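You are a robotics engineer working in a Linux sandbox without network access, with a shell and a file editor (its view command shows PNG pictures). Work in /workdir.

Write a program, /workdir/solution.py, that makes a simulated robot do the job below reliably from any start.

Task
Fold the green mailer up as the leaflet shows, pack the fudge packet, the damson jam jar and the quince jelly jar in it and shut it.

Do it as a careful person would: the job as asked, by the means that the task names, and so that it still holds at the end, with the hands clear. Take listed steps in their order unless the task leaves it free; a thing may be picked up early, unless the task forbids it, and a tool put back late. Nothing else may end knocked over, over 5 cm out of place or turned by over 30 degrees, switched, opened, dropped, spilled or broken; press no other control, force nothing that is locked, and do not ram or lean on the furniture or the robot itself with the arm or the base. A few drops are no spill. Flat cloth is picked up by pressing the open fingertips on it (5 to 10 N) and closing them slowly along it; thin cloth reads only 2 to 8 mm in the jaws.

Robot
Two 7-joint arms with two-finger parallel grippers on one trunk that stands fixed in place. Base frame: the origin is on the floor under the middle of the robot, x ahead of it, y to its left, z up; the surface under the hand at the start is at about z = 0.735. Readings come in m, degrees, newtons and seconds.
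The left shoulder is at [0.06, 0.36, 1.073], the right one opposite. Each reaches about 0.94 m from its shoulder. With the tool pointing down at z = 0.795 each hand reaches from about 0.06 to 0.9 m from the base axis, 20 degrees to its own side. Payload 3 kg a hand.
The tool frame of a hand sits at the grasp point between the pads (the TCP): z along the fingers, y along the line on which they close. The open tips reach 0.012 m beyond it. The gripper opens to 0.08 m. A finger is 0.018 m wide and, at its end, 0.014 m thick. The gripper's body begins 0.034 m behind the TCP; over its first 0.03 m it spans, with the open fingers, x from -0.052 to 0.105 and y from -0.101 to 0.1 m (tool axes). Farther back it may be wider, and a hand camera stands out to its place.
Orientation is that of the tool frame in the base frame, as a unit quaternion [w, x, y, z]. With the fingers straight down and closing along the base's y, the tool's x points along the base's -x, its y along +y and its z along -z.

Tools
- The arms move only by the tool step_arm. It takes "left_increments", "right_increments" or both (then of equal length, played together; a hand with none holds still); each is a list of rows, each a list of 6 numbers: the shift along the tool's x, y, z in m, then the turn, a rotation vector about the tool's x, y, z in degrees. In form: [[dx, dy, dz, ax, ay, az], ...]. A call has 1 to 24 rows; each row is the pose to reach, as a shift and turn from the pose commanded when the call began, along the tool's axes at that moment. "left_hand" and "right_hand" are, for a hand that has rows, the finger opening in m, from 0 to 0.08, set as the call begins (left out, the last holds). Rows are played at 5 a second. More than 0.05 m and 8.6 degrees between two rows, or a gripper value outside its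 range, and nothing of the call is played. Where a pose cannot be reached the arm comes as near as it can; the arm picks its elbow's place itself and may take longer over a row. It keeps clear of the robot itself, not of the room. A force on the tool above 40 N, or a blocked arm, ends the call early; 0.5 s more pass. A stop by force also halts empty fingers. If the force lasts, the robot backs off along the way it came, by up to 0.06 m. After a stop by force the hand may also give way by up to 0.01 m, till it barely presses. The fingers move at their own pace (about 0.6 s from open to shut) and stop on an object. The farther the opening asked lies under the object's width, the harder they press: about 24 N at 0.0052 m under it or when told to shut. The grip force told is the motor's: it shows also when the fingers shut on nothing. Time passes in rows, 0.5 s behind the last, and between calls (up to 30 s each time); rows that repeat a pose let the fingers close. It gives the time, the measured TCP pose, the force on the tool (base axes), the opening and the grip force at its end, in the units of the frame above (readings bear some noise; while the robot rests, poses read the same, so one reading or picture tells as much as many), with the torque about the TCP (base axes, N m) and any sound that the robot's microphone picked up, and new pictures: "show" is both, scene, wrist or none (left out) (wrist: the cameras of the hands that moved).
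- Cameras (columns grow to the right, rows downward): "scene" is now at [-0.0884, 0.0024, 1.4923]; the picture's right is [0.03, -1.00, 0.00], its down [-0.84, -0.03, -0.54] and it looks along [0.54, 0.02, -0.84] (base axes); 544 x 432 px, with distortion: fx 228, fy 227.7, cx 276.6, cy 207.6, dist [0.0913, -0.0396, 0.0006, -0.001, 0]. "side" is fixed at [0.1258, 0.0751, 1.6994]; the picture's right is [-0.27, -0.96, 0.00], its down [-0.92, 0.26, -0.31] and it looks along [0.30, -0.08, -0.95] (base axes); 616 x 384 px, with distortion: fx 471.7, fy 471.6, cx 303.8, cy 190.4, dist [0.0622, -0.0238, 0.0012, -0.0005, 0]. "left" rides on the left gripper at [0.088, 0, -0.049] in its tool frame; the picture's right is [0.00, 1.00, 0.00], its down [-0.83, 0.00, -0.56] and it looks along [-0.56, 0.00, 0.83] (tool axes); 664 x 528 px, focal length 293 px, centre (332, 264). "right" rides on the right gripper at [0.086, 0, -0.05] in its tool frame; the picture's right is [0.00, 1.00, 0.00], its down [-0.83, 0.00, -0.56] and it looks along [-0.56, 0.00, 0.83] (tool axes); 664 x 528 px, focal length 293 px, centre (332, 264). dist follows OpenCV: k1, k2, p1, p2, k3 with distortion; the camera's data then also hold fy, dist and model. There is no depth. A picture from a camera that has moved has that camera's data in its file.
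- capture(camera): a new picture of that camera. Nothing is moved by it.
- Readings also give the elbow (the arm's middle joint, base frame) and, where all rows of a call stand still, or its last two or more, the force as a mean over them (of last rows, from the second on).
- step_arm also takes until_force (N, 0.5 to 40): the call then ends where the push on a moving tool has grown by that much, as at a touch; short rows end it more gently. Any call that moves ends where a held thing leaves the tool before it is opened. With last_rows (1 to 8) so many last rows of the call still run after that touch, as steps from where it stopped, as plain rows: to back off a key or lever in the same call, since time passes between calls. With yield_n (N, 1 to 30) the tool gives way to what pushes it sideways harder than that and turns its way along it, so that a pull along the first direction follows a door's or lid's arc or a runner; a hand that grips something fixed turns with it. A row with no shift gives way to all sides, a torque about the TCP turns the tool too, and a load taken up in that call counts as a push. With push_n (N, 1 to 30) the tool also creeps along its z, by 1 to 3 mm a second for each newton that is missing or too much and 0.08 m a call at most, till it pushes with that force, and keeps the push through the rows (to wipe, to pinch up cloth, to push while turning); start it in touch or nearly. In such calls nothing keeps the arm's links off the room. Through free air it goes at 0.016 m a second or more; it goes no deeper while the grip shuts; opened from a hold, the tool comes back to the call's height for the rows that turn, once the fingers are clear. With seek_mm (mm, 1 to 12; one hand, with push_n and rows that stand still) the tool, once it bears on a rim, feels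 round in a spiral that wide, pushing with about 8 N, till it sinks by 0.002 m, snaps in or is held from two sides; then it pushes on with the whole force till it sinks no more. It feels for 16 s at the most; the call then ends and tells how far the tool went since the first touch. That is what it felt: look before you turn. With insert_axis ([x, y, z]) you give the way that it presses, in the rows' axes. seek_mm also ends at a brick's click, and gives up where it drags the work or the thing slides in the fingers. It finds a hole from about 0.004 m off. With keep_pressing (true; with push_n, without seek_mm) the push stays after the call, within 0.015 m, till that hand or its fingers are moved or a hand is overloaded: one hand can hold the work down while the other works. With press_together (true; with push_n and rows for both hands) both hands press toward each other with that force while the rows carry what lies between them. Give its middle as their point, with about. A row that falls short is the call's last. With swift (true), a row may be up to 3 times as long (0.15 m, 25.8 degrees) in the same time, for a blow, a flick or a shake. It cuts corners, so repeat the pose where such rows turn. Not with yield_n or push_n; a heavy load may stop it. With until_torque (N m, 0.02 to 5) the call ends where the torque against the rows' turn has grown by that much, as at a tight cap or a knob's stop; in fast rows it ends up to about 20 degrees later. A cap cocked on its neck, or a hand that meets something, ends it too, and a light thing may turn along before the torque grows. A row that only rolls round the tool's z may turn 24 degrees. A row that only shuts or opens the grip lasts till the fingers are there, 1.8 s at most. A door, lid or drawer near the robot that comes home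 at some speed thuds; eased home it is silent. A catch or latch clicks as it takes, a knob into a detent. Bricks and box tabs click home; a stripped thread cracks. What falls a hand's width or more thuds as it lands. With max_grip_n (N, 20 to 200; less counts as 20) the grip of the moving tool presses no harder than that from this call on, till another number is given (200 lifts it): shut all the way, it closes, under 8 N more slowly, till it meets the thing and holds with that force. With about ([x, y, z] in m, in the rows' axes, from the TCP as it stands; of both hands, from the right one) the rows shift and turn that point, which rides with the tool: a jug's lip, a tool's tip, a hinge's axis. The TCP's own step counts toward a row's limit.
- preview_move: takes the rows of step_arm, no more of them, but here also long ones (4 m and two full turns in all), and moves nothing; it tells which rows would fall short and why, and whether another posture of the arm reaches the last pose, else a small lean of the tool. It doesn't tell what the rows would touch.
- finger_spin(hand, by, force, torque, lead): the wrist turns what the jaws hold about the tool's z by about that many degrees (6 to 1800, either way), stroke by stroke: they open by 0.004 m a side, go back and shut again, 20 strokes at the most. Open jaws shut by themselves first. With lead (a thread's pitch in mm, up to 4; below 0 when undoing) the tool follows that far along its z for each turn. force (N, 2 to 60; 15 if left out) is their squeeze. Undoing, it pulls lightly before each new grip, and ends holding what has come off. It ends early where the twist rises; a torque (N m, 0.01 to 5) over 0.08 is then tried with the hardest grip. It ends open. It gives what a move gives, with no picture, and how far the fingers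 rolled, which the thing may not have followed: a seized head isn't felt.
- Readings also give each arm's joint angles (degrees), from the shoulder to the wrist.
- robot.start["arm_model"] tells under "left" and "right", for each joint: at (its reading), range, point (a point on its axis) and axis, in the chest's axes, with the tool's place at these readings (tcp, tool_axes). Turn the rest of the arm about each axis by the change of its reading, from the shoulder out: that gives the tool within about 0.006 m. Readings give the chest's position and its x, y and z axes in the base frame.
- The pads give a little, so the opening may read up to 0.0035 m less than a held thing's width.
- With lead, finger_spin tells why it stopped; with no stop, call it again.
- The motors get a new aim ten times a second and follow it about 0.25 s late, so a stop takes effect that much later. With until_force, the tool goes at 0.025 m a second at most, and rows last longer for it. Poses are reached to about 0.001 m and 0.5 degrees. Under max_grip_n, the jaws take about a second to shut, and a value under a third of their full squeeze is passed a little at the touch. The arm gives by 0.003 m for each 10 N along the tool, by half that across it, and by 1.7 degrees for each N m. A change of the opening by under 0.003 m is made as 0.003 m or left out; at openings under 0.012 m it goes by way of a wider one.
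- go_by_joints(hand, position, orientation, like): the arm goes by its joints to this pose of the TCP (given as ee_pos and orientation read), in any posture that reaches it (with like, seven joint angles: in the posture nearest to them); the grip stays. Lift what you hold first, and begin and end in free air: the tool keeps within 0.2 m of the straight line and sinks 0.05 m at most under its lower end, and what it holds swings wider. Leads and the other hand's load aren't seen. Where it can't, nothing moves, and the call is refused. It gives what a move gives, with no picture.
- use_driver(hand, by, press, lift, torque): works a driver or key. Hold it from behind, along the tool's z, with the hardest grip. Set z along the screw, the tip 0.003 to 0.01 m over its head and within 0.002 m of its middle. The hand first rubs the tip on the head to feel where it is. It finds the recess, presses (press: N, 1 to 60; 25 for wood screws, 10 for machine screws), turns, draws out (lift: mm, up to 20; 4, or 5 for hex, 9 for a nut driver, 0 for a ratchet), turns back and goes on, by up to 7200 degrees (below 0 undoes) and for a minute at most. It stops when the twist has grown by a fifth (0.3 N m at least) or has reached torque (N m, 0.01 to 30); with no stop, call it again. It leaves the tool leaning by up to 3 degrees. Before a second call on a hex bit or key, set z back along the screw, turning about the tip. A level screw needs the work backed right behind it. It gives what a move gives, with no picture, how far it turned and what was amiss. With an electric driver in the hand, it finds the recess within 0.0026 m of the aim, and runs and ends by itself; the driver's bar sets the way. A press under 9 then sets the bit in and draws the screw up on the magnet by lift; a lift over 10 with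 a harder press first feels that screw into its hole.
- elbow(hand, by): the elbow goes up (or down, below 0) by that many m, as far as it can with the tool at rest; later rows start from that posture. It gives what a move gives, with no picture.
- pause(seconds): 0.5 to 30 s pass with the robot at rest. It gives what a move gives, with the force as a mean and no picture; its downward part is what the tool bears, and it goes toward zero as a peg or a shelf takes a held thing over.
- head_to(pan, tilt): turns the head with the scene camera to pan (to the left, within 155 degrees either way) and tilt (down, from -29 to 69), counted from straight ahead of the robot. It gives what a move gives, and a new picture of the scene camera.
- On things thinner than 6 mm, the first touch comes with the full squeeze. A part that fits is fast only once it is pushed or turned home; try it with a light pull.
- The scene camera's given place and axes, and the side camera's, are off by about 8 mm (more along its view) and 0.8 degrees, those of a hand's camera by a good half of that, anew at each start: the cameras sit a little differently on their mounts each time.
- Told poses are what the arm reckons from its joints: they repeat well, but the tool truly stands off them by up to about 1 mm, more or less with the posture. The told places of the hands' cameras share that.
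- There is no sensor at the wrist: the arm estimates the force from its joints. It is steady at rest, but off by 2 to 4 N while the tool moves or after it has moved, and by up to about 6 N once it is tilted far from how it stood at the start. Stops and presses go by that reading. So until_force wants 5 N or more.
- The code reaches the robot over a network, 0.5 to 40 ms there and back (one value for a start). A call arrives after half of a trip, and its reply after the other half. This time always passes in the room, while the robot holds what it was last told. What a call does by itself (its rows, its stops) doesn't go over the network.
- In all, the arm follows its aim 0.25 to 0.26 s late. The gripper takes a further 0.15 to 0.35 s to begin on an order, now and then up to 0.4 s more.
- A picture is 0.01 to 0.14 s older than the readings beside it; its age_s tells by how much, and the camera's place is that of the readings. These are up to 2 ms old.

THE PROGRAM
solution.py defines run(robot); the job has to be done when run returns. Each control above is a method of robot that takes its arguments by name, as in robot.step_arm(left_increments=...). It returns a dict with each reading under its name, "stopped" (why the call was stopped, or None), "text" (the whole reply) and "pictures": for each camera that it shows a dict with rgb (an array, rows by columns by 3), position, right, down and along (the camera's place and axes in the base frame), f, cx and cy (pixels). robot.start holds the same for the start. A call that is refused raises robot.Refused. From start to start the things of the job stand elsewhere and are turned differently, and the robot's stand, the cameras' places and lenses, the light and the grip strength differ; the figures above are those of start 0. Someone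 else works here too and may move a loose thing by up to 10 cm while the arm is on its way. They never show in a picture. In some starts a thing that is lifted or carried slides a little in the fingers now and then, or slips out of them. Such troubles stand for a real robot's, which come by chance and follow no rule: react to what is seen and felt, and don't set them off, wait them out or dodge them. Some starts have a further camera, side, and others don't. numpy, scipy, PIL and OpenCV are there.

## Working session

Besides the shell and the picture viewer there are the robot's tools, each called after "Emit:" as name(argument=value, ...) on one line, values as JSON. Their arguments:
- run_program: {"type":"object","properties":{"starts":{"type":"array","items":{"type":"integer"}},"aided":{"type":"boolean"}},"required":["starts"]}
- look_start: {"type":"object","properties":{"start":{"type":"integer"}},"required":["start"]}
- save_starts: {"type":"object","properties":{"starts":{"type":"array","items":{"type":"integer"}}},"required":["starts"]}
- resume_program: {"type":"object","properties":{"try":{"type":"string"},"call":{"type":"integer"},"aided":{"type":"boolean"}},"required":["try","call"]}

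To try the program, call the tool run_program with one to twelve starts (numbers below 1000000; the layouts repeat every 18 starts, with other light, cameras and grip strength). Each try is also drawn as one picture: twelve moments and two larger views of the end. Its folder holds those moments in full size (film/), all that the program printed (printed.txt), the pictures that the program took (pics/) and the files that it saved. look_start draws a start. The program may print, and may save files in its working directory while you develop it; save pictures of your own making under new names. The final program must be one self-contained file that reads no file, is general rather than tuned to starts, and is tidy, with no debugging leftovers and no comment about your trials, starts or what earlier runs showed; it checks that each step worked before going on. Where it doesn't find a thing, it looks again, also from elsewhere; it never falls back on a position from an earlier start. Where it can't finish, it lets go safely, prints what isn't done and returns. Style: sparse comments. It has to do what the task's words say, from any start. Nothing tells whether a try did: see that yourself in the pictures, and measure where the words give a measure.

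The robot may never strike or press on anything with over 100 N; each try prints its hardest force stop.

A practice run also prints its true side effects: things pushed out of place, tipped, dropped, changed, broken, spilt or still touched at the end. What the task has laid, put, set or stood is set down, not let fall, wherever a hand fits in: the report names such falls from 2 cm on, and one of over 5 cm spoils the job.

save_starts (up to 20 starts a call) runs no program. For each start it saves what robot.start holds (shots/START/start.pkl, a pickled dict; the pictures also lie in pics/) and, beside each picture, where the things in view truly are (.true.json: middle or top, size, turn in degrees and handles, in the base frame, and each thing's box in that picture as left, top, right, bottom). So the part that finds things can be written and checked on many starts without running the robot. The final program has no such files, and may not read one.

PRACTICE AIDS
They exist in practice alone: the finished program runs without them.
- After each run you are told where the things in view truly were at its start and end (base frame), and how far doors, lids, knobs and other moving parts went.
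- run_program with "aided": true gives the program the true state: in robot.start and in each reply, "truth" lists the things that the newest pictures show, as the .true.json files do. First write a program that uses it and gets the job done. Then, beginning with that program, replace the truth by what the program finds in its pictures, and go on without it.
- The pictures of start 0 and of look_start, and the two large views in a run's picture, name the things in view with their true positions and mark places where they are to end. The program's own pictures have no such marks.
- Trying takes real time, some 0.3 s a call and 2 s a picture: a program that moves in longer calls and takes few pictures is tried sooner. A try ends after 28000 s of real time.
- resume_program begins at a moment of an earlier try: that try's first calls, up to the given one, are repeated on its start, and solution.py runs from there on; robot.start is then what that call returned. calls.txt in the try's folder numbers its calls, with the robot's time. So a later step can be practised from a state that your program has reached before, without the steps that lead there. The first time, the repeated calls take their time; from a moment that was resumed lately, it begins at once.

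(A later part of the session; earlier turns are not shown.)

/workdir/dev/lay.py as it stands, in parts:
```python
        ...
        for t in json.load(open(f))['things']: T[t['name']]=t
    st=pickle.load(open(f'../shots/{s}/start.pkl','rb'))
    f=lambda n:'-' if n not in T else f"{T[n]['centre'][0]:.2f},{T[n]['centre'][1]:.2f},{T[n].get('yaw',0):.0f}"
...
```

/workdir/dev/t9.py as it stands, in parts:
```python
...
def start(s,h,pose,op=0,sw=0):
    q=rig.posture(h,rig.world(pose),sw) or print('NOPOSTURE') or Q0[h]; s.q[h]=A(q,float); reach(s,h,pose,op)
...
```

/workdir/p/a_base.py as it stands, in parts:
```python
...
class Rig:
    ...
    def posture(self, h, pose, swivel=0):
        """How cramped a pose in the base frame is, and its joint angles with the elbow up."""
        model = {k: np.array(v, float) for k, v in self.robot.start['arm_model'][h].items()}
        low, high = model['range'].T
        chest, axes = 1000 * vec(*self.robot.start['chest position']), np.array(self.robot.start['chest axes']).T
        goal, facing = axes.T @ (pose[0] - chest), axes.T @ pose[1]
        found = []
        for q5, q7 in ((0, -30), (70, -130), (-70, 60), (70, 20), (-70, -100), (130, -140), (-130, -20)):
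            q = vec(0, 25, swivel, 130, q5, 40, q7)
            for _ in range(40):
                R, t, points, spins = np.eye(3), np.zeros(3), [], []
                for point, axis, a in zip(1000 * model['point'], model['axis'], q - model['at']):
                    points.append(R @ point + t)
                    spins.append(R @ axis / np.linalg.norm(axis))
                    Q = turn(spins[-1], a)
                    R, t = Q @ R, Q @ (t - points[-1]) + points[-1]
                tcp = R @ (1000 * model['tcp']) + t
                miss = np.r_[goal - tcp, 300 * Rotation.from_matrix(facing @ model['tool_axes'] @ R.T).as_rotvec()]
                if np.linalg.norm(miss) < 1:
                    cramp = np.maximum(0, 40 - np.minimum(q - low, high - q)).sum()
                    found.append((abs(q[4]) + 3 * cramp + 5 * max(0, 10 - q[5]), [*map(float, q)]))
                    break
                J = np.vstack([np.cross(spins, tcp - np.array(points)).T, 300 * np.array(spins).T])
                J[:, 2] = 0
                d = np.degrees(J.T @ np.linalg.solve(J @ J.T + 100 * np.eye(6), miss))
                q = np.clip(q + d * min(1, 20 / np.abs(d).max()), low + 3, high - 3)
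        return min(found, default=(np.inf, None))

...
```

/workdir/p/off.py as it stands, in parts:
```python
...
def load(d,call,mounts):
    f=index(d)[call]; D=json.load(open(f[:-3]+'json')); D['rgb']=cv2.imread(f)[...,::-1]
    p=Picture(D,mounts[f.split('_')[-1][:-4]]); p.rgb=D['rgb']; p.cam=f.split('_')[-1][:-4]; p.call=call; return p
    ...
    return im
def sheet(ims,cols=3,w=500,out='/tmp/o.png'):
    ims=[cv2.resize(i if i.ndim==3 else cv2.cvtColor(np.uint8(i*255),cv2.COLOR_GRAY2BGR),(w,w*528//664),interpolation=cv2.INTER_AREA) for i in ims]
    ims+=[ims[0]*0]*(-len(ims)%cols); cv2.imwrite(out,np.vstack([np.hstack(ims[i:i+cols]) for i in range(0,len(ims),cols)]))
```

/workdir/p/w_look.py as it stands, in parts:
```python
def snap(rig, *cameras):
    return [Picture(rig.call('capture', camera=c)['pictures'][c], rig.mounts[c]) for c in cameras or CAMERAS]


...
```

Emit:
run_program(starts=[1,2,3,5], aided=true)

```text
start 1: the program ran to its end; ended at 939 s after 551 calls; force stops 1, the hardest at 40 N; side effects: none; picture: runs/147_start1/film.png
truly, at the start (base frame, m): green mailer middle [0.423, 0.028, 0.736], turned -27.0 degrees; fudge packet middle [0.382, -0.292, 0.744], turned 75.0 degrees; green mailer inside top [0.425, 0.032, 0.738], turned -27.0 degrees; damson jam jar middle [0.384, 0.289, 0.755], turned 81.0 degrees; quince jelly jar middle [0.621, 0.231, 0.755], turned 76.0 degrees; green mailer tuck flap middle [0.529, 0.238, 0.737], turned to -0.0 degrees (shut 90.0, open 0.0); green mailer lid middle [0.495, 0.17, 0.737], turned to 0.0 degrees (shut 90.0, open 0.0); green mailer right lid wing middle [0.586, 0.124, 0.737], turned to 0.0 degrees (shut 90.0, open 0.0); green mailer right inner wall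 middle [0.594, -0.058, 0.736], turned to -0.0 degrees (shut 90.0, open 0.0); leaflet middle [0.771, 0.111, 0.868], turned -94.0 degrees; green mailer left lid wing middle [0.404, 0.216, 0.737], turned to -0.0 degrees (shut 90.0, open 0.0); green mailer right wall top middle [0.564, -0.043, 0.736], turned to -0.0 degrees (shut 90.0, open 0.0); green mailer right front ear middle [0.485, -0.091, 0.736], turned to -0.0 degrees (shut 90.0, open 0.0); green mailer right outer wall middle [0.533, -0.027, 0.736], turned to -0.0 degrees (shut 90.0, open 0.0); green mailer back wall middle [0.46, 0.1, 0.737], turned to -0.0 degrees (shut 90.0, open 0.0); green mailer right back ear middle [0.556, 0.05, 0.736], turned to -0.0 degrees (shut 90.0, open 0.0)
truly, at the end (base frame, m): green mailer middle [0.466, 0.005, 0.736], turned 85.0 degrees; fudge packet middle [0.46, -0.037, 0.747], turned -4.0 degrees; green mailer inside top [0.462, 0.005, 0.738], turned 85.0 degrees; damson jam jar middle [0.488, 0.035, 0.758], turned 29.0 degrees; quince jelly jar middle [0.448, 0.007, 0.758], turned 71.0 degrees; green mailer left wall top middle [0.457, -0.083, 0.8], turned to 89.7 degrees (shut 90.0, open 0.0); green mailer right wall top middle [0.474, 0.092, 0.799], turned to 94.8 degrees (shut 90.0, open 0.0); green mailer left outer wall middle [0.457, -0.086, 0.768], turned to 89.6 degrees (shut 90.0, open 0.0); green mailer left front ear middle [0.485, -0.085, 0.767], turned to 89.4 degrees (shut 90.0, open 0.0); green mailer left lid wing middle [0.456, -0.074, 0.774], turned to 89.6 degrees (shut 90.0, open 0.0); green mailer left inner wall middle [0.458, -0.079, 0.769], turned to 89.6 degrees (shut 90.0, open 0.0); green mailer right outer wall middle [0.474, 0.095,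 0.768], turned to 89.6 degrees (shut 90.0, open 0.0); green mailer left back ear middle [0.43, -0.08, 0.766], turned to 89.4 degrees (shut 90.0, open 0.0); green mailer right back ear middle [0.447, 0.095, 0.766], turned to 89.4 degrees (shut 90.0, open 0.0); green mailer right inner wall middle [0.474, 0.088, 0.768], turned to 84.5 degrees (shut 90.0, open 0.0); green mailer right lid wing middle [0.471, 0.079, 0.775], turned to 102.9 degrees (shut 90.0, open 0.0)
truly, parts that move: green mailer tuck flap turns from 90 (shut) to 0 (open) degrees: -0 at the start, -0.1 to 115.2 on the way, 88.1 at the end; green mailer lid turns from 90 (shut) to 0 (open) degrees: 0 at the start, -1.8 to 91.5 on the way, 91.5 at the end; green mailer right lid wing turns from 90 (shut) to 0 (open) degrees: 0 at the start, 0 to 172 on the way, 102.9 at the end; green mailer right inner wall turns from 90 (shut) to 0 (open) degrees: -0 at the start, -0 to 111.2 on the way, 84.5 at the end; green mailer left lid wing turns from 90 (shut) to 0 (open) degrees: -0 at the start, -0 to 150.1 on the way, 89.6 at the end; green mailer right wall top turns from 90 (shut) to 0 (open) degrees: -0 at the start, -0 to 99.2 on the way, 94.8 at the end; green mailer right front ear turns from 90 (shut) to 0 (open) degrees: -0 at the start, -0 to 156.2 on the way, 89.6 at the end; green mailer right outer wall turns from 90 (shut) to 0 (open) degrees: -0 at the start, -0 to 112.3 on the way, 89.6 at the end
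0.3   0.72 -0.04]
@ 352 latch_right t=633
372 seat g=0.0 op23.8 [ 86. -11.  39.] [ 4.  6. 28.] [-1.01  0.24  0.27]
379 see 0.94 at 473,7,88 err -0.1,-0.3,-0.0 front=90? back=89? fearL=89 bearL=89 outL=90 topL=90 inL=90 fearR=91? bearR=89 outR=90 topR=91 inR=89 
@ 379 pack t=668
383 take 105 0.89 fudge  at 462,-401 err 1.5,-0.7 -0.2 
385 take 60 0.88 fudge  at 461,-401 err 0.9,-0.9 -0.3 
395 see 0.93 at 473,7,88 err -1.3,-0.5,-0.3 front=89 back=90? fearL=89 bearL=89 outL=90 topL=90 inL=90 fearR=90? bearR=89 outR=90 topR=91 inR=89? 
down True r p=[-35 -2 37] F=[1 0 2] o=47 q=[ 13  38  24 115  -9  50 -134]
407 in back=90? |-0,0,-0.0 
411 take 105 0.79 quince at 581,480 err 1.3,-1.1  
413 take 60 0.75 quince at 580,480 err 0.3,-1.2  
421 see 0.95 at 473,5,87 err 0.2,-0.6,0.2 front=90? back=90? fearL=89 bearL=89? outL=90 topL=90 inL=90 fearR=90 bearR=89 outR=90 topR=91 inR=89 
down True l p=[ 0 15 44] F=[ 2 -2 0] o=49 q=[ 14  37  24 115  -3  49 -144]
433 in back=90? |-1,1,-0.1 
437 take 105 0.66 damson at 461,479 err 1.8,0.4  
439 take 60 0.54 damson at 459,477 err -0.3,-1.9  
447 see 0.95 at 473,5,87 err -0.2,-0.6,0.2 front=90? back=90? fearL=89 bearL=89? outL=90 topL=90 inL=90 fearR=90 bearR=89 outR=90 topR=91 inR=89 
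down True l p=[ 33 -21 44] F=[ 0 -2 1] o=49 q=[ 10  39  24 112  -5  52 -146]
459 in back=90? |1,0,0.0 
@ 459 crease_wings t=786
462 see 0.95 at 474,6,88 err 0.1,-0.3,0.0 front=89? back=90? fearL=89 bearL=89 outL=90 topL=90 inL=90 fearR=90? bearR=89 outR=90 topR=91 inR=89 
486 see 0.95 at 473,6,88 err -0.7,-0.2,0.2 front=89? back=89? fearL=89 bearL=89 outL=90 topL=90 inL=90 wingL=90 fearR=90? bearR=89 outR=90 topR=91 inR=89 
@ 501 crease_flap t=855
@ 510 shut t=871
512 see 0.94 at 465,4,84 err -0.5,-0.1,-0.0 front=90 back=90 flap=107 fearL=89? bearL=89? outL=90? topL=90 inL=90? wingL=90 fearR=90? bearR=89 outR=90 topR=91 inR=89 wingR=103 
524 L20 g=0.8 [1. 0. 6.] back=91 lid=17 flap=115 wingL=90 wingR=103 |1,0,0.1 
527 L40 g=1.7 [ 3. -2.  6.] back=91 lid=37 flap=115 wingL=90 wingR=103 |1,0,0.2 
530 L52 g=2.7 [ 2. -2.  4.] back=91 lid=49 flap=115 wingL=90 wingR=103 |1,0,0.2 
533 L60 g=2.6 [ 3. -2.  4.] back=91 lid=58 flap=115 wingL=90 wingR=103 |1,0,0.2 
pressed r p=[ 12 -42 75] F=[-4 4 18] o=29 q=[ 21 30 17 123  3 24 -51]
551 see 0.92 at 466,5,85 err -0.4,-0.8,-0.1 front=90? back=91? lid=58?(+30) flap=115?(-25) fearL=89 bearL=89 outL=90 topL=90 inL=90 wingL=90 fearR=90? bearR=89 outR=90 topR=95(-5) inR=84(+6) wingR=103(-13) 
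DONE
@ 551 end t=939

start 2: the program ran to its end; ended at 937 s after 536 calls; force stops 0; side effects: none; picture: runs/147_start2/film.png
truly, at the start (base frame, m): green mailer middle [0.464, -0.002, 0.736], turned -85.0 degrees; fudge packet middle [0.624, -0.192, 0.744], turned -12.0 degrees; green mailer inside top [0.468, -0.002, 0.738], turned -85.0 degrees; damson jam jar middle [0.586, 0.19, 0.755], turned -38.0 degrees; quince jelly jar middle [0.36, 0.197, 0.755], turned 64.0 degrees; green mailer left inner wall middle [0.448, 0.188, 0.736], turned to -0.0 degrees (shut 90.0, open 0.0); green mailer left wall top middle [0.451, 0.155, 0.736], turned to -0.0 degrees (shut 90.0, open 0.0); green mailer left outer wall middle [0.454, 0.12, 0.736], turned to -0.0 degrees (shut 90.0, open 0.0); green mailer left back ear middle [0.534, 0.113, 0.736], turned to 0.0 degrees (shut 90.0, open 0.0); green mailer right inner wall middle [0.481, -0.193, 0.736], turned to -0.0 degrees (shut 90.0, open 0.0); green mailer right wall top middle [0.478, -0.159, 0.736], turned to -0.0 degrees (shut 90.0, open 0.0); green mailer left front ear middle [0.376, 0.099, 0.736], turned to -0.0 degrees (shut 90.0, open 0.0); green mailer right outer wall middle [0.475, -0.124, 0.736], turned to -0.0 degrees (shut 90.0, open 0.0); green mailer right back ear middle [0.553, -0.104, 0.736], turned to 0.0 degrees (shut 90.0, open 0.0); green mailer left lid wing middle [0.614, 0.114, 0.736], turned to 0.0 degrees (shut 90.0, open 0.0); green mailer right front ear middle [0.395, -0.118, 0.736], turned to -0.0 degrees (shut 90.0, open 0.0)
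truly, at the end (base frame, m): green mailer middle [0.457, 0.005, 0.736], turned 85.0 degrees; fudge packet middle [0.455, -0.038, 0.747], turned -2.0 degrees; green mailer inside top [0.453, 0.005, 0.738], turned 85.0 degrees; damson jam jar middle [0.439, 0.006, 0.758], turned -41.0 degrees; quince jelly jar middle [0.482, 0.035, 0.758], turned 14.0 degrees; green mailer left wall top middle [0.45, -0.083, 0.8], turned to 89.4 degrees (shut 90.0, open 0.0); green mailer right wall top middle [0.464, 0.092, 0.8], turned to 90.1 degrees (shut 90.0, open 0.0); green mailer left outer wall middle [0.45, -0.086, 0.768], turned to 89.6 degrees (shut 90.0, open 0.0); green mailer left front ear middle [0.478, -0.085, 0.767], turned to 89.4 degrees (shut 90.0, open 0.0); green mailer left lid wing middle [0.449, -0.075, 0.774], turned to 89.0 degrees (shut 90.0, open 0.0); green mailer left inner wall middle [0.45, -0.079, 0.769], turned to 89.9 degrees (shut 90.0, open 0.0); green mailer right outer wall middle [0.465, 0.095, 0.768], turned to 89.6 degrees (shut 90.0, open 0.0); green mailer left back ear middle [0.423, -0.08, 0.766], turned to 89.4 degrees (shut 90.0, open 0.0); green mailer right back ear middle [0.438, 0.094, 0.766], turned to 89.4 degrees (shut 90.0, open 0.0); green mailer right inner wall middle [0.464, 0.088, 0.769], turned to 89.2 degrees (shut 90.0, open 0.0); green mailer right front ear middle [0.492, 0.09, 0.767], turned to 89.8 degrees (shut 90.0, open 0.0)
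truly, parts that move: green mailer left inner wall turns from 90 (shut) to 0 (open) degrees: -0 at the start, -0 to 118.3 on the way, 89.9 at the end; green mailer left wall top turns from 90 (shut) to 0 (open) degrees: -0 at the start, -0 to 89.9 on the way, 89.4 at the end; green mailer left outer wall turns from 90 (shut) to 0 (open) degrees: -0 at the start, -0.2 to 111.9 on the way, 89.6 at the end; green mailer left back ear turns from 90 (shut) to 0 (open) degrees: 0 at the start, 0 to 133.5 on the way, 89.4 at the end; green mailer right inner wall turns from 90 (shut) to 0 (open) degrees: -0 at the start, -0 to 112.5 on the way, 89.2 at the end; green mailer right wall top turns from 90 (shut) to 0 (open) degrees: -0 at the start, -0 to 99.1 on the way, 90.1 at the end; green mailer left front ear turns from 90 (shut) to 0 (open) degrees: -0 at the start, -0 to 154.9 on the way, 89.4 at the end; green mailer right outer wall turns from 90 (shut) to 0 (open) degrees: -0 at the start, -0.1 to 113.4 on the way, 89.6 at the end
1 op24.5 [ 85. -11.  39.] [ 2.  5. 27.] [-0.68 -0.16  0.06]
364 see 0.95 at 469,6,88 err -1.9,1.1,-0.1 front=88? back=89? fearL=89 bearL=89 outL=90 topL=90 inL=90 fearR=94?(-4) bearR=89 outR=90 topR=90 inR=89 
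@ 364 pack t=664
368 take 105 0.88 fudge  at 456,-399 err -1.7,0.8 -0.0 
370 take 60 0.88 fudge  at 454,-399 err -3.8,0.8 0.1 
379 see 0.94 at 469,6,88 err -1.9,0.9,-0.2 front=89 back=89? fearL=89 bearL=89 outL=90 topL=90 inL=90 fearR=90? bearR=89 outR=90 topR=90 inR=89? 
down True r p=[-33 -2 37] F=[1 0 1] o=47 q=[ 13  38  24 115  -9  50 -134]
391 in back=89? |2,-1,0.2 
395 take 105 0.68 damson at 581,479 err 0.1,-1.3  
397 take 60 0.79 damson at 634,479 err -1.0,-1.4  
399 take 60 0.68 damson at 633,479 err -2.4,-1.3  
407 see 0.94 at 469,6,88 err -1.1,1.0,0.1 front=89 back=89? fearL=89 bearL=89? outL=90 topL=90 inL=90? fearR=90 bearR=89 outR=90 topR=90 inR=89 
down True l p=[ 0 15 43] F=[0 0 2] o=48 q=[ 14  37  24 116  -3  48 -144]
419 in back=89? |1,-1,0.1 
423 take 105 0.88 quince at 460,479 err -1.4,-2.3  
425 take 60 0.81 quince at 459,478 err -2.2,-3.1  
433 see 0.93 at 469,6,88 err -1.2,1.2,-0.0 front=89? back=89? fearL=89 bearL=89? outL=90 topL=90 inL=90 fearR=90 bearR=89 outR=90 topR=90 inR=89 
down True l p=[ 33 -21 44] F=[-1 1 0] o=48 q=[ 11  38  24 114  -5  50 -146]
445 in back=89? |2,-1,0.0 
@ 445 crease_wings t=785
448 see 0.95 at 469,6,88 err -1.8,1.3,-0.1 front=89? back=89? fearL=89 bearL=89 outL=90 topL=90 inL=90 fearR=90? bearR=89 outR=90 topR=90 inR=89 
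472 see 0.95 at 465,7,88 err -2.0,1.2,0.1 front=89? back=91? fearL=89 bearL=89 outL=90 topL=90 inL=90 wingL=87 fearR=90? bearR=89 outR=90 topR=90 inR=89 
@ 487 crease_flap t=854
@ 496 shut t=871
498 see 0.93 at 457,5,85 err -1.9,1.7,0.1 front=90 back=90 flap=108(-4) fearL=89? bearL=89? outL=90? topL=90 inL=90? wingL=87 fearR=90? bearR=89 outR=90 topR=90 inR=89 wingR=103 
509 L20 g=0.1 [ 1. -0.  7.] back=91 lid=16 flap=115 wingL=87 wingR=103 |2,-2,0.0 
512 L40 g=0.8 [ 1. -1.  7.] back=91 lid=37 flap=115 wingL=88 wingR=103 |2,-1,-0.2 
515 L52 g=2.8 [ 1. -2.  6.] back=91? lid=50 flap=115 wingL=88 wingR=103 |2,-1,-0.1 
518 L60 g=2.8 [ 0. -3.  5.] back=91? lid=59 flap=115 wingL=88 wingR=103 |2,-1,-0.2 
pressed r p=[ 12 -43 75] F=[-3 2 17] o=29 q=[ 17 30 21 124 -1 23 -49]
536 see 0.92 at 457,5,85 err -1.3,0.1,0.2 front=90? back=92? lid=59?(+30) flap=115?(-25) fearL=89 bearL=89 outL=90 topL=89 inL=90 wingL=89 fearR=90 bearR=89 outR=90 topR=90 inR=89 wingR=103?(-13) 
DONE
@ 536 end t=937

start 3: the program ran to its end; ended at 995 s after 589 calls; force stops 1, the hardest at 52 N; side effects: none; picture: runs/147_start3/film.png
truly, at the start (base frame, m): green mailer middle [0.577, 0.192, 0.736], turned -150.0 degrees; fudge packet middle [0.508, -0.2, 0.744], turned -143.0 degrees; green mailer inside top [0.579, 0.188, 0.738], turned -150.0 degrees; damson jam jar middle [0.594, 0.442, 0.755], turned 93.0 degrees; quince jelly jar middle [0.45, 0.423, 0.755], turned 147.0 degrees; green mailer right lid wing middle [0.569, 0.003, 0.736], turned to 0.0 degrees (shut 90.0, open 0.0); green mailer tuck flap middle [0.695, -0.011, 0.736], turned to -0.0 degrees (shut 90.0, open 0.0); green mailer lid middle [0.657, 0.054, 0.736], turned to -0.0 degrees (shut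 90.0, open 0.0); green mailer right back ear middle [0.523, 0.069, 0.736], turned to 0.0 degrees (shut 90.0, open 0.0); green mailer back wall middle [0.618, 0.122, 0.736], turned to -0.0 degrees (shut 90.0, open 0.0); green mailer left lid wing middle [0.746, 0.106, 0.736], turned to 0.0 degrees (shut 90.0, open 0.0); green mailer right outer wall middle [0.471, 0.13, 0.736], turned to -0.0 degrees (shut 90.0, open 0.0); green mailer right wall top middle [0.441, 0.112, 0.736], turned to -0.0 degrees (shut 90.0, open 0.0); green mailer right inner wall middle [0.412, 0.095, 0.736], turned to -0.0 degrees (shut 90.0, open 0.0); green mailer left back ear middle [0.711, 0.178, 0.736], turned to 0.0 degrees (shut 90.0, open 0.0); green mailer front wall middle [0.536, 0.261, 0.736], turned to 0.0 degrees (shut 90.0, open 0.0)
truly, at the end (base frame, m): green mailer middle [0.462, 0.006, 0.736], turned 84.0 degrees; fudge packet middle [0.459, -0.036, 0.747], turned 175.0 degrees; green mailer inside top [0.458, 0.006, 0.738], turned 84.0 degrees; quince jelly jar middle [0.482, 0.037, 0.758], turned 135.0 degrees; green mailer left wall top middle [0.453, -0.081, 0.8], turned to 88.5 degrees (shut 90.0, open 0.0); green mailer right wall top middle [0.471, 0.093, 0.8], turned to 90.2 degrees (shut 90.0, open 0.0); green mailer left outer wall middle [0.453, -0.085, 0.768], turned to 89.6 degrees (shut 90.0, open 0.0); green mailer left front ear middle [0.481, -0.084, 0.767], turned to 89.4 degrees (shut 90.0, open 0.0); green mailer left lid wing middle [0.452, -0.073, 0.774], turned to 89.1 degrees (shut 90.0, open 0.0); green mailer left inner wall middle [0.453, -0.078, 0.769], turned to 90.9 degrees (shut 90.0, open 0.0); green mailer right outer wall middle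 [0.471, 0.097, 0.768], turned to 89.6 degrees (shut 90.0, open 0.0); green mailer right back ear middle [0.444, 0.096, 0.766], turned to 89.4 degrees (shut 90.0, open 0.0); green mailer right inner wall middle [0.47, 0.089, 0.769], turned to 89.1 degrees (shut 90.0, open 0.0); green mailer left back ear middle [0.426, -0.079, 0.766], turned to 89.4 degrees (shut 90.0, open 0.0); green mailer right lid wing middle [0.468, 0.08, 0.775], turned to 102.9 degrees (shut 90.0, open 0.0); green mailer right front ear middle [0.499, 0.09, 0.767], turned to 89.5 degrees (shut 90.0, open 0.0)
truly, parts that move: green mailer right lid wing turns from 90 (shut) to 0 (open) degrees: 0 at the start, 0 to 172 on the way, 102.9 at the end; green mailer tuck flap turns from 90 (shut) to 0 (open) degrees: -0 at the start, -0.6 to 115.2 on the way, 88.1 at the end; green mailer lid turns from 90 (shut) to 0 (open) degrees: -0 at the start, -1.5 to 91.5 on the way, 91.5 at the end; green mailer right back ear turns from 90 (shut) to 0 (open) degrees: 0 at the start, 0 to 134.6 on the way, 89.4 at the end; green mailer back wall turns from 90 (shut) to 0 (open) degrees: -0 at the start, -0 to 115 on the way, 91.2 at the end; green mailer left lid wing turns from 90 (shut) to 0 (open) degrees: 0 at the start, -1.1 to 151.1 on the way, 89.1 at the end; green mailer right outer wall turns from 90 (shut) to 0 (open) degrees: -0 at the start, -0 to 113.2 on the way, 89.6 at the end; green mailer right wall top turns from 90 (shut) to 0 (open) degrees: -0 at the start, -0.3 to 99.1 on the way, 90.2 at the end
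ng outside); the commanded p
  l p=[254 15 205] F=[ 1 -2 1] o=50 q=[-26  4 17 146 69 72 32]
  r p=[-405 -14  18] F=[ 0 -1 0] o=42 q=[ -20  26  13 139 -14  36 -175]
421 see 0.89 at 472,8,87 err -1.0,-0.3,-1.1 front=89 back=89? fearL=89 bearL=89 outL=90 topL=89 inL=91 fearR=90? bearR=89 outR=90 topR=90 inR=89? 
down True r p=[-34 -2 37] F=[ 1 -1 0] o=47 q=[ 12  38  25 115  -9  49 -133]
433 in back=89? |1,0,1.1 
437 take 105 0.72 damson at 537,478 err -2.2,-0.7  
439 take 60 0.65 damson at 455,431 err -8.8,-4.5  
441 take 60 0.80 damson at 461,435 err -2.9,-1.3  
missed l p=[431 38 55] F=[1 0 1] o=80 q=[ -42  22  26 140  1  40 -152]
449 take 105 0.71 damson at 463,434 err -0.8,-1.9  
451 take 60 0.76 damson at 464,432 err -0.5,-4.3  
459 see 0.93 at 472,8,87 err -0.7,0.2,0.1 front=89 back=89? fearL=89 bearL=89? outL=90 topL=89 inL=91? fearR=90 bearR=89 outR=90 topR=90 inR=89 
down True l p=[ 0 14 44] F=[1 0 1] o=49 q=[ 14  37  24 116  -3  48 -144]
471 in back=89? |-0,-0,-0.0 
475 take 105 0.85 quince at 423,480 err -0.1,0.2  
477 take 60 0.88 quince at 422,481 err -1.4,0.5  
485 see 0.93 at 472,7,87 err -0.8,0.3,0.1 front=89? back=89? fearL=89 bearL=89? outL=90 topL=89 inL=91 fearR=90 bearR=89 outR=90 topR=90 inR=89 
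down True l p=[ 34 -20 44] F=[ 1 -2 2] o=49 q=[ 10  38  24 113  -5  51 -147]
497 in back=89? |1,-0,-0.0 
@ 497 crease_wings t=844
500 see 0.89 at 472,7,87 err -0.5,0.2,-0.3 front=89? back=89? fearL=89 bearL=89 outL=90 topL=89 inL=91 fearR=90? bearR=89 outR=90 topR=90 inR=89 
524 see 0.85 at 469,7,87 err -0.8,0.6,-0.1 front=89? back=91? fearL=89 bearL=89 outL=90 topL=89 inL=91 wingL=88 fearR=90? bearR=89 outR=90 topR=90 inR=89 
@ 539 crease_flap t=911
@ 548 shut t=927
550 see 0.93 at 462,6,84 err -0.9,0.6,-0.4 front=90 back=90 flap=109 fearL=89? bearL=89? outL=90? topL=88 inL=91? wingL=88 fearR=90? bearR=89 outR=90 topR=90 inR=89 wingR=103 
561 L20 g=0.0 [ 0. -0.  6.] back=91 lid=17 flap=115 wingL=88 wingR=103 |1,-0,0.5 
564 L40 g=0.5 [-0. -3.  5.] back=91 lid=38 flap=115 wingL=88 wingR=103 |1,-0,0.6 
567 L52 g=2.5 [-0. -3.  5.] back=90? lid=50 flap=115 wingL=88 wingR=103 |1,-1,0.8 
570 L60 g=2.6 [ 2. -4.  3.] back=90 lid=59 flap=115 wingL=88 wingR=103 |1,-0,0.4 
pressed r p=[ 13 -42 75] F=[-4 3 19] o=29 q=[ 21 30 17 123  4 24 -51]
589 see 0.92 at 462,6,84 err -0.7,-0.7,-0.1 front=88? back=92? lid=59?(+29) flap=115?(-25) fearL=89 bearL=89 outL=90 topL=88 inL=91 wingL=89 fearR=90 bearR=89 outR=90 topR=90 inR=89 wingR=103(-13) 
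DONE
@ 589 end t=995

start 5: the program ran to its end; ended at 693 s after 396 calls; force stops 0; side effects: none; picture: runs/147_start5/film.png
truly, at the start (base frame, m): green mailer middle [0.445, 0.077, 0.736], turned 137.0 degrees; fudge packet middle [0.32, -0.264, 0.744], turned 107.0 degrees; green mailer inside top [0.443, 0.074, 0.738], turned 137.0 degrees; damson jam jar middle [0.309, 0.464, 0.755], turned 128.0 degrees; quince jelly jar middle [0.446, 0.378, 0.755], turned -121.0 degrees; green mailer left back ear middle [0.471, -0.055, 0.736], turned to 0.0 degrees (shut 90.0, open 0.0); green mailer left wall top middle [0.56, -0.031, 0.736], turned to -0.0 degrees (shut 90.0, open 0.0); green mailer left inner wall middle [0.585, -0.054, 0.736], turned to -0.0 degrees (shut 90.0, open 0.0); green mailer left outer wall middle [0.535, -0.007, 0.736], turned to -0.0 degrees (shut 90.0, open 0.0); green mailer left lid wing middle [0.411, -0.109, 0.736], turned to 0.0 degrees (shut 90.0, open 0.0); green mailer back wall middle [0.39, 0.018, 0.736], turned to -0.0 degrees (shut 90.0, open 0.0); green mailer left front ear middle [0.579, 0.06, 0.736], turned to -0.0 degrees (shut 90.0, open 0.0); green mailer lid middle [0.336, -0.039, 0.736], turned to -0.0 degrees (shut 90.0, open 0.0); green mailer right front ear middle [0.42, 0.209, 0.736], turned to -0.0 degrees (shut 90.0, open 0.0); green mailer front wall middle [0.5, 0.136, 0.736], turned to 0.0 degrees (shut 90.0, open 0.0); green mailer tuck flap middle [0.285, -0.094, 0.736], turned to -0.0 degrees (shut 90.0, open 0.0)
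truly, at the end (base frame, m): green mailer middle [0.469, 0.009, 0.736], turned 87.0 degrees; fudge packet middle [0.509, -0.436, 0.744], turned 178.0 degrees; green mailer inside top [0.465, 0.009, 0.738], turned 87.0 degrees; damson jam jar middle [0.309, 0.464, 0.755], turned 128.0 degrees; quince jelly jar middle [0.461, 0.48, 0.755], turned -122.0 degrees; green mailer right lid wing middle [0.424, 0.114, 0.847], turned to 1.4 degrees (shut 90.0, open 0.0); green mailer right wall top middle [0.473, 0.097, 0.8], turned to 90.3 degrees (shut 90.0, open 0.0); green mailer right outer wall middle [0.473, 0.1, 0.768], turned to 89.6 degrees (shut 90.0, open 0.0); green mailer right back ear middle [0.445, 0.098, 0.767], turned to 89.4 degrees (shut 90.0, open 0.0); green mailer right inner wall middle [0.473, 0.093, 0.769], turned to 89.0 degrees (shut 90.0, open 0.0); green mailer right front ear middle [0.501, 0.095, 0.767], turned to 89.4 degrees (shut 90.0, open 0.0); green mailer tuck flap middle [0.417, 0.012, 0.922], turned to 0.1 degrees (shut 90.0, open 0.0); green mailer lid middle [0.418, 0.012, 0.847], turned to -0.7 degrees (shut 90.0, open 0.0); green mailer back wall middle [0.42, 0.012, 0.768], turned to 89.4 degrees (shut 90.0, open 0.0); green mailer front wall middle [0.518, 0.007, 0.768], turned to 89.4 degrees (shut 90.0, open 0.0); leaflet middle [0.779, 0.13, 0.868], turned -84.0 degrees
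truly, parts that move: green mailer left back ear turns from 90 (shut) to 0 (open) degrees: 0 at the start, 0 to 134.7 on the way, 89.4 at the end; green mailer left wall top turns from 90 (shut) to 0 (open) degrees: -0 at the start, -0 to 90.1 on the way, 89.5 at the end; green mailer left inner wall turns from 90 (shut) to 0 (open) degrees: -0 at the start, -0 to 119.3 on the way, 89.8 at the end; green mailer left outer wall turns from 90 (shut) to 0 (open) degrees: -0 at the start, -0 to 113.3 on the way, 89.6 at the end; green mailer left lid wing turns from 90 (shut) to 0 (open) degrees: 0 at the start, -0.3 to 0.1 on the way, -0.3 at the end; green mailer back wall turns from 90 (shut) to 0 (open) degrees: -0 at the start, -0 to 114.6 on the way, 89.4 at the end; green mailer left front ear turns from 90 (shut) to 0 (open) degrees: -0 at the start, -0 to 157.4 on the way, 89.4 at the end; green mailer lid turns from 90 (shut) to 0 (open) degrees: -0 at the start, -0.9 to 6.2 on the way, -0.7 at the end
nL=90 fearR=89(-10) bearR=87(-7) outR=58 inR=1(+13) 
@ 332 hook_right t=602
342 hooked g=0.2 op63.9 [87. -6. 46.] [ 0. -2.  3.] [0.29 0.18 0.26]
343 shut g=35.7 op9.4 [86. -7. 47.] [-3.  1.  4.] [-0.05  0.75  0.  ]
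@ 343 latch_right t=629
349 roll2 g=35.6 op9.2 [86. -7. 46.] [ 2.  7. 29.] [ 0.42  0.31 -0.04]
350 roll4 g=35.9 op9.4 [86. -7. 46.] [-1.  6. 29.] [-0.02  0.47 -0.02]
351 roll6 g=36.4 op10.1 [86. -7. 46.] [ 2.  6. 29.] [0.37 0.72 0.02]
352 roll8 g=35.9 op10.8 [86. -7. 46.] [ 2.  4. 26.] [0.36 0.67 0.06]
370 seat g=0.1 op23.7 [84. -9. 38.] [-0.  6. 27.] [-0.59  0.03  0.27]
377 see 0.94 at 469,9,87 err 0.6,1.0,-0.0 front=90? back=89? fearL=89 bearL=89 outL=90 topL=90 inL=90 fearR=89? bearR=89 outR=90 topR=90 inR=89 
@ 377 pack t=669
381 take 105 0.89 fudge  at 463,-400 err 2.1,0.1 -0.1 
383 take 60 0.88 fudge  at 510,-433 err 0.6,2.8 0.4 
  MSG 384 the right forearm leant on something, up to 21 N | stopped in row 3 (right hand): the arm was blocked (forearm on something outside); the commanded pose is now the measured one
  l p=[250 11 205] F=[-3 -2 2] o=50 q=[-26  4 17 146 69 72 32]
  r p=[-436 -61  72] F=[-3 -1 0] o=80 q=[ -22  22  14 131 -10  48 -179]
386 take 60 0.87 fudge  at 512,-435 err 2.8,1.1 0.3 
  MSG 388 the right forearm leant on something, up to 36 N | hardest press of base, trunk or arm so far: 36 N | stopped in row 7 (right hand): the arm was blocked (forearm on something outside); the commanded p
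  l p=[250 11 205] F=[-2 -5 0] o=50 q=[-26  4 17 146 69 72 32]
  r p=[-440 -70  21] F=[-3 0 0] o=80 q=[ -18  30  9 128 -10  43 -179]
missed r p=[-440 -70  21] F=[-3 0 0] o=80 q=[ -18  30  9 128 -10  43 -179]
394 take 105 0.88 fudge  at 511,-436 err 2.4,0.4 0.4 
  MSG 395 the right forearm leant on something, up to 15 N | hardest press of base, trunk or arm so far: 36 N | stopped in row 2 (right hand): the arm was blocked; the commanded pose is now the measured one
  l p=[251 10 205] F=[-3 -2 2] o=50 q=[-26  4 17 146 69 72 32]
  r p=[-442 -70 112] F=[-2 -2 0] o=80 q=[ -33  19  24 130 -13  54 -178]
  MSG 396 the right forearm leant on something, up to 41 N | hardest press of base, trunk or arm so far: 39 N | stopped in row 2 (right hand): the arm was blocked (forearm on something outside); the commanded p
  l p=[250 11 205] F=[-1 -3 0] o=50 q=[-26  4 17 146 69 72 32]
  r p=[-442 -71 110] F=[-2 -1 0] o=80 q=[ -27  19  18 130 -10  53 -179]
FAILED 396 Trouble('the arm met something') ['pack:1110', 'stow:1084', 'take:647', 'go:202', 'move:196']
```

View /workdir/runs/147_start5/film.png

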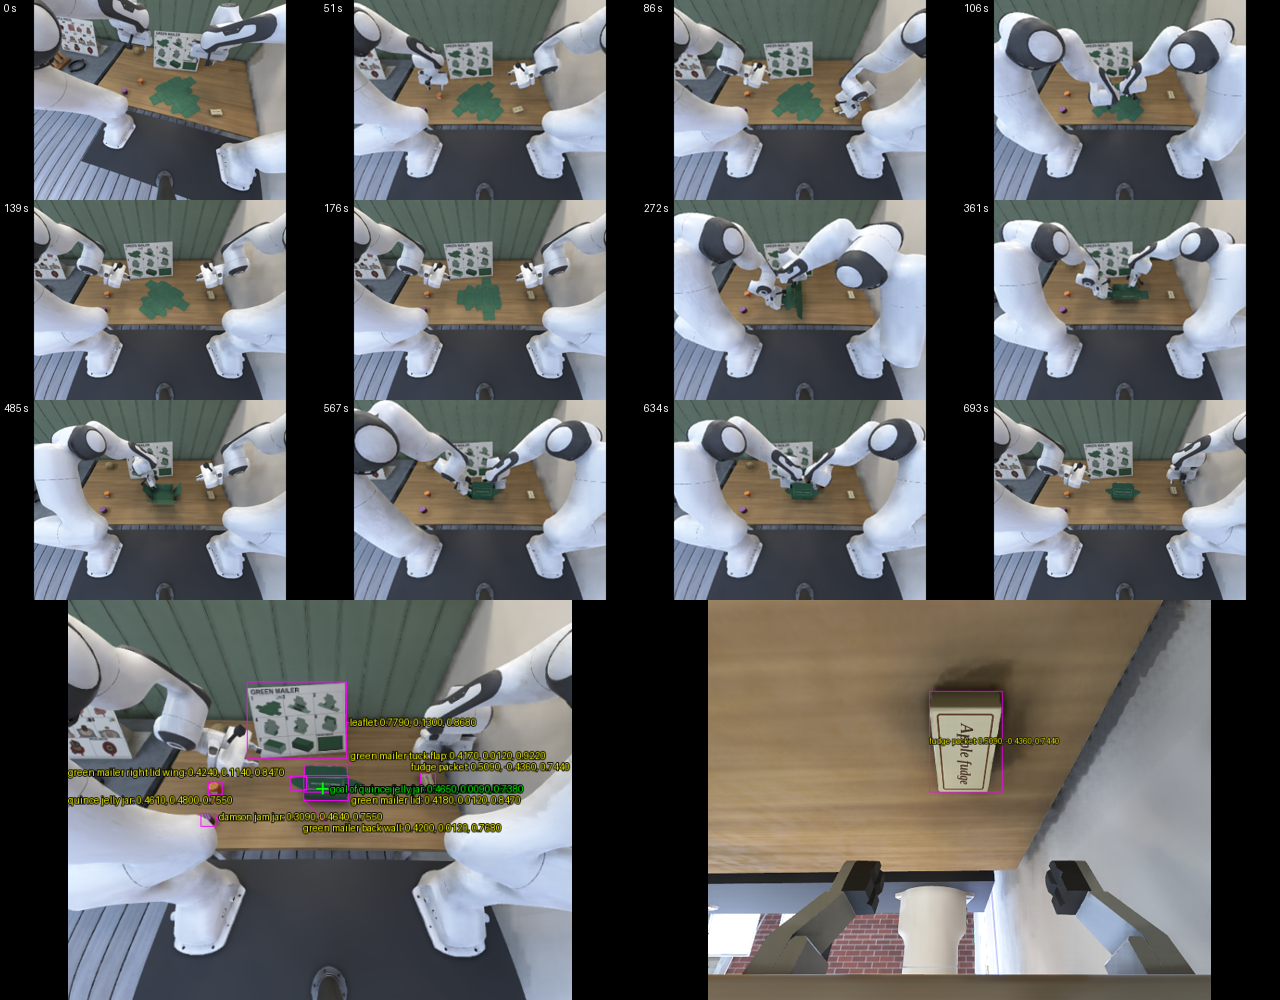

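```bash
cd /workdir; grep -n -A2 MSG runs/147_start[123]/printed.txt | cut -c1-300; cut -c1-170 runs/147_start3/printed.txt | sed -n '/@ .* pack/,/down True r/p'; ls runs/147_start2/film
```

```text
runs/147_start1/printed.txt:12:  MSG 77 stopped in row 13 (right hand): the force on the tool passed its limit at 40 N (the readings are from after the stop); the commanded pose is now the measured one
runs/147_start1/printed.txt-13-  l p=[426 106 18] F=[1 2 0] o=14 q=[ 31 26  8 146 35  4  7]
runs/147_start1/printed.txt-14-  r p=[440 -86 18] F=[-2 0 2] o=14 q=[ 23 28 12 142 10  7 20]
--
runs/147_start3/printed.txt:12:  MSG 76 stopped in row 24 (right hand): the force on the tool passed its limit at 52 N (the readings are from after the stop); the commanded pose is now the measured one
runs/147_start3/printed.txt-13-  l p=[493 103 18] F=[0 1 3] o=14 q=[ 27 30  4 135 21 13  3]
runs/147_start3/printed.txt-14-  r p=[467 -86 15] F=[-2 1 2] o=14 q=[ 20 30 12 139  3  7 35]
--
runs/147_start3/printed.txt:65:  MSG 414 the right forearm leant on something, up to 42 N | hardest press of base, trunk or arm so far: 42 N | stopped in row 1 (right hand): the arm was blocked (forearm on something outside); the commanded p
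runs/147_start3/printed.txt-66-  l p=[254 15 205] F=[ 1 -2 1] o=50 q=[-26  4 17 146 69 72 32]
runs/147_start3/printed.txt-67-  r p=[-405 -14  18] F=[ 0 -1 0] o=42 q=[ -20  26  13 139 -14  36 -175]
@ 405 pack t=714
409 take 105 0.81 fudge  at 459,-400 err -1.3,0.4 -0.1 
411 take 60 0.84 fudge  at 457,-400 err -3.1,0.4 -0.1 
  MSG 414 the right forearm leant on something, up to 42 N | hardest press of base, trunk or arm so far: 42 N | stopped in row 1 (right hand): the arm was blocked (forear
  l p=[254 15 205] F=[ 1 -2 1] o=50 q=[-26  4 17 146 69 72 32]
  r p=[-405 -14  18] F=[ 0 -1 0] o=42 q=[ -20  26  13 139 -14  36 -175]
421 see 0.89 at 472,8,87 err -1.0,-0.3,-1.1 front=89 back=89? fearL=89 bearL=89 outL=90 topL=89 inL=91 fearR=90? bearR=89 outR=90 topR=90 inR=89? 
down True r p=[-34 -2 37] F=[ 1 -1 0] o=47 q=[ 12  38  25 115  -9  49 -133]
00_0s.png
01_65s.png
02_110s.png
03_166s.png
04_246s.png
05_409s.png
06_599s.png
07_688s.png
08_768s.png
09_830s.png
10_886s.png
11_937s.png
```

View /workdir/runs/147_start2/film.png

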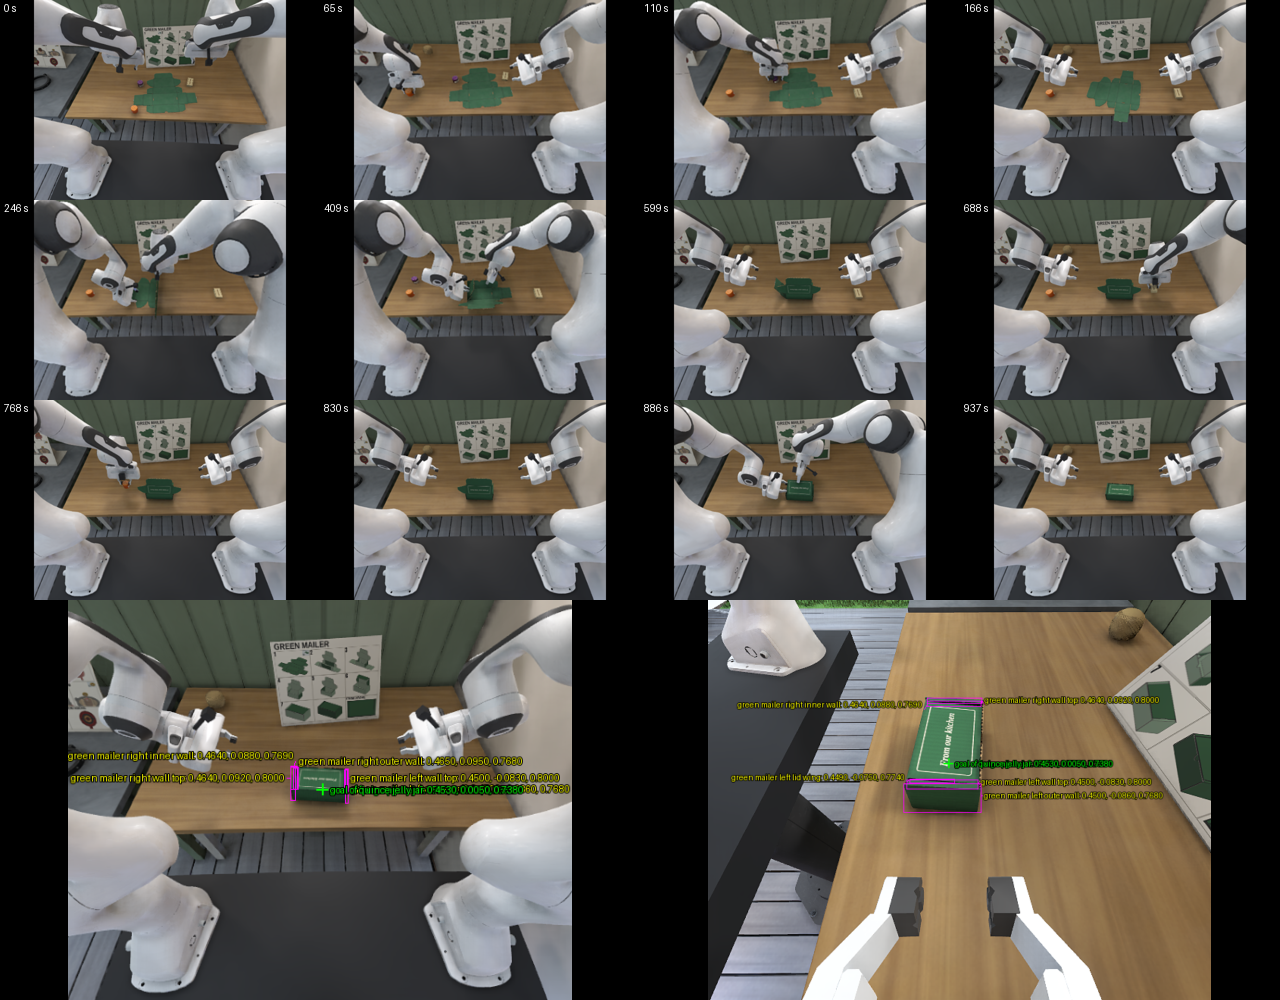

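```bash
cd /workdir; ls shots | tr '\n' ' '; cat p/off.py; python3 - <<'E'
import pickle,numpy as np,cv2,glob
ims=[]
for s in range(18):
    try: d=pickle.load(open(f'shots/{s}/start.pkl','rb'))
    except Exception as e: print(s,e); continue
    P=d['pictures']['scene']
    eye=np.array(P['position'])*1000; A=np.array([P['right'],P['down'],P['along']])
    xs=np.arange(900,100,-4); ys=np.arange(900,-900,-4)
    G=np.stack(np.meshgrid(ys,xs),-1)[...,::-1]; G=np.concatenate([G,np.full(G.shape[:2]+(1,),735)],-1)
    p=(G-eye)@A.T; xy=p[...,:2]/np.maximum(p[...,2:],1); r=(xy**2).sum(-1,keepdims=True); k=P.get('dist',[0,0])
    uv=np.array([P['cx'],P['cy']])+np.array([P['f'],P.get('fy',P['f'])])*xy*(1+r*(k[0]+r*k[1]))
    im=cv2.remap(P['rgb'][...,::-1].copy(),uv[...,0].astype('f4'),uv[...,1].astype('f4'),1)
    for y in(-600,-500,500,600): cv2.line(im,(int((900-y)/4),0),(int((900-y)/4),200),(0,0,255),1)
    cv2.putText(im,str(s),(5,20),0,.7,(0,255,255),2); ims.append(im)
cv2.imwrite('/tmp/o.png',np.vstack([np.hstack(ims[i:i+3]) for i in range(0,len(ims)//3*3,3)]))
E
```

```text
0 1 10 11 12 13 14 15 16 17 2 3 4 5 6 7 8 9 for _f in 'a_base v_eye w_look x_item b_flat c_side d_pack e_shut y_main z_dbg'.split(): exec(open(f'/workdir/p/{_f}.py').read())
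import glob,time,os,sys
def rundir(n,s='*'): return glob.glob(f'/workdir/runs/{n:03d}_start{s}')[0]
def index(d):
    fs=sorted(glob.glob(d+'/pics/*.png'),key=lambda f:int(os.path.basename(f).split('_')[0])); cs=calls(d)
    return dict(zip(cs,fs[len(fs)-len(cs):]))
def calls(d): return sorted(map(int,json.load(open(d+'/truth.json'))))
def load(d,call,mounts):
    f=index(d)[call]; D=json.load(open(f[:-3]+'json')); D['rgb']=cv2.imread(f)[...,::-1]
    p=Picture(D,mounts[f.split('_')[-1][:-4]]); p.rgb=D['rgb']; p.cam=f.split('_')[-1][:-4]; p.call=call; return p
def settruth(d,cs):
    L=json.load(open(d+'/truth.json')); NEW.clear()
    for c in cs:
        for x in L.get(str(c),()): k=x['name'].replace('green mailer ',''); TH[k]=NEW[k]=x
class R0:
    def __init__(s,d=None,stage=None):
        s.mounts={c:np.zeros(6) for c in CAMERAS}; s.box,*s.items=things()
        if stage:
            S=json.load(open(d+'/states.json'))[stage]
            for k,v in S['mounts'].items(): s.mounts[k][:]=v
            for t,v in zip((s.box,*s.items),S['things']): t.update(v)
def draw(p,*ts,up=1,reach=3):
    im=cv2.resize(np.ascontiguousarray(p.rgb[...,::-1]),None,fx=up,fy=up,interpolation=cv2.INTER_CUBIC)
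    for t in ts:
        S=t.solids(); mix,n=outline(p,t)
        for u in p.project(mix@np.vstack(S))[0]: cv2.circle(im,tuple(np.int32((u+.5)*up)),1,(0,0,255),-1)
        _,mix,n,g,_,_=edges(p,t,reach); u=p.project(mix@np.vstack(S))[0]
        for u in u+n*(g-(u*n).sum(1))[:,None]: cv2.circle(im,tuple(np.int32((u+.5)*up)),1,(0,255,255),-1)
    return im
def sheet(ims,cols=3,w=500,out='/tmp/o.png'):
    ims=[cv2.resize(i if i.ndim==3 else cv2.cvtColor(np.uint8(i*255),cv2.COLOR_GRAY2BGR),(w,w*528//664),interpolation=cv2.INTER_AREA) for i in ims]
    ims+=[ims[0]*0]*(-len(ims)%cols); cv2.imwrite(out,np.vstack([np.hstack(ims[i:i+cols]) for i in range(0,len(ims),cols)]))
```

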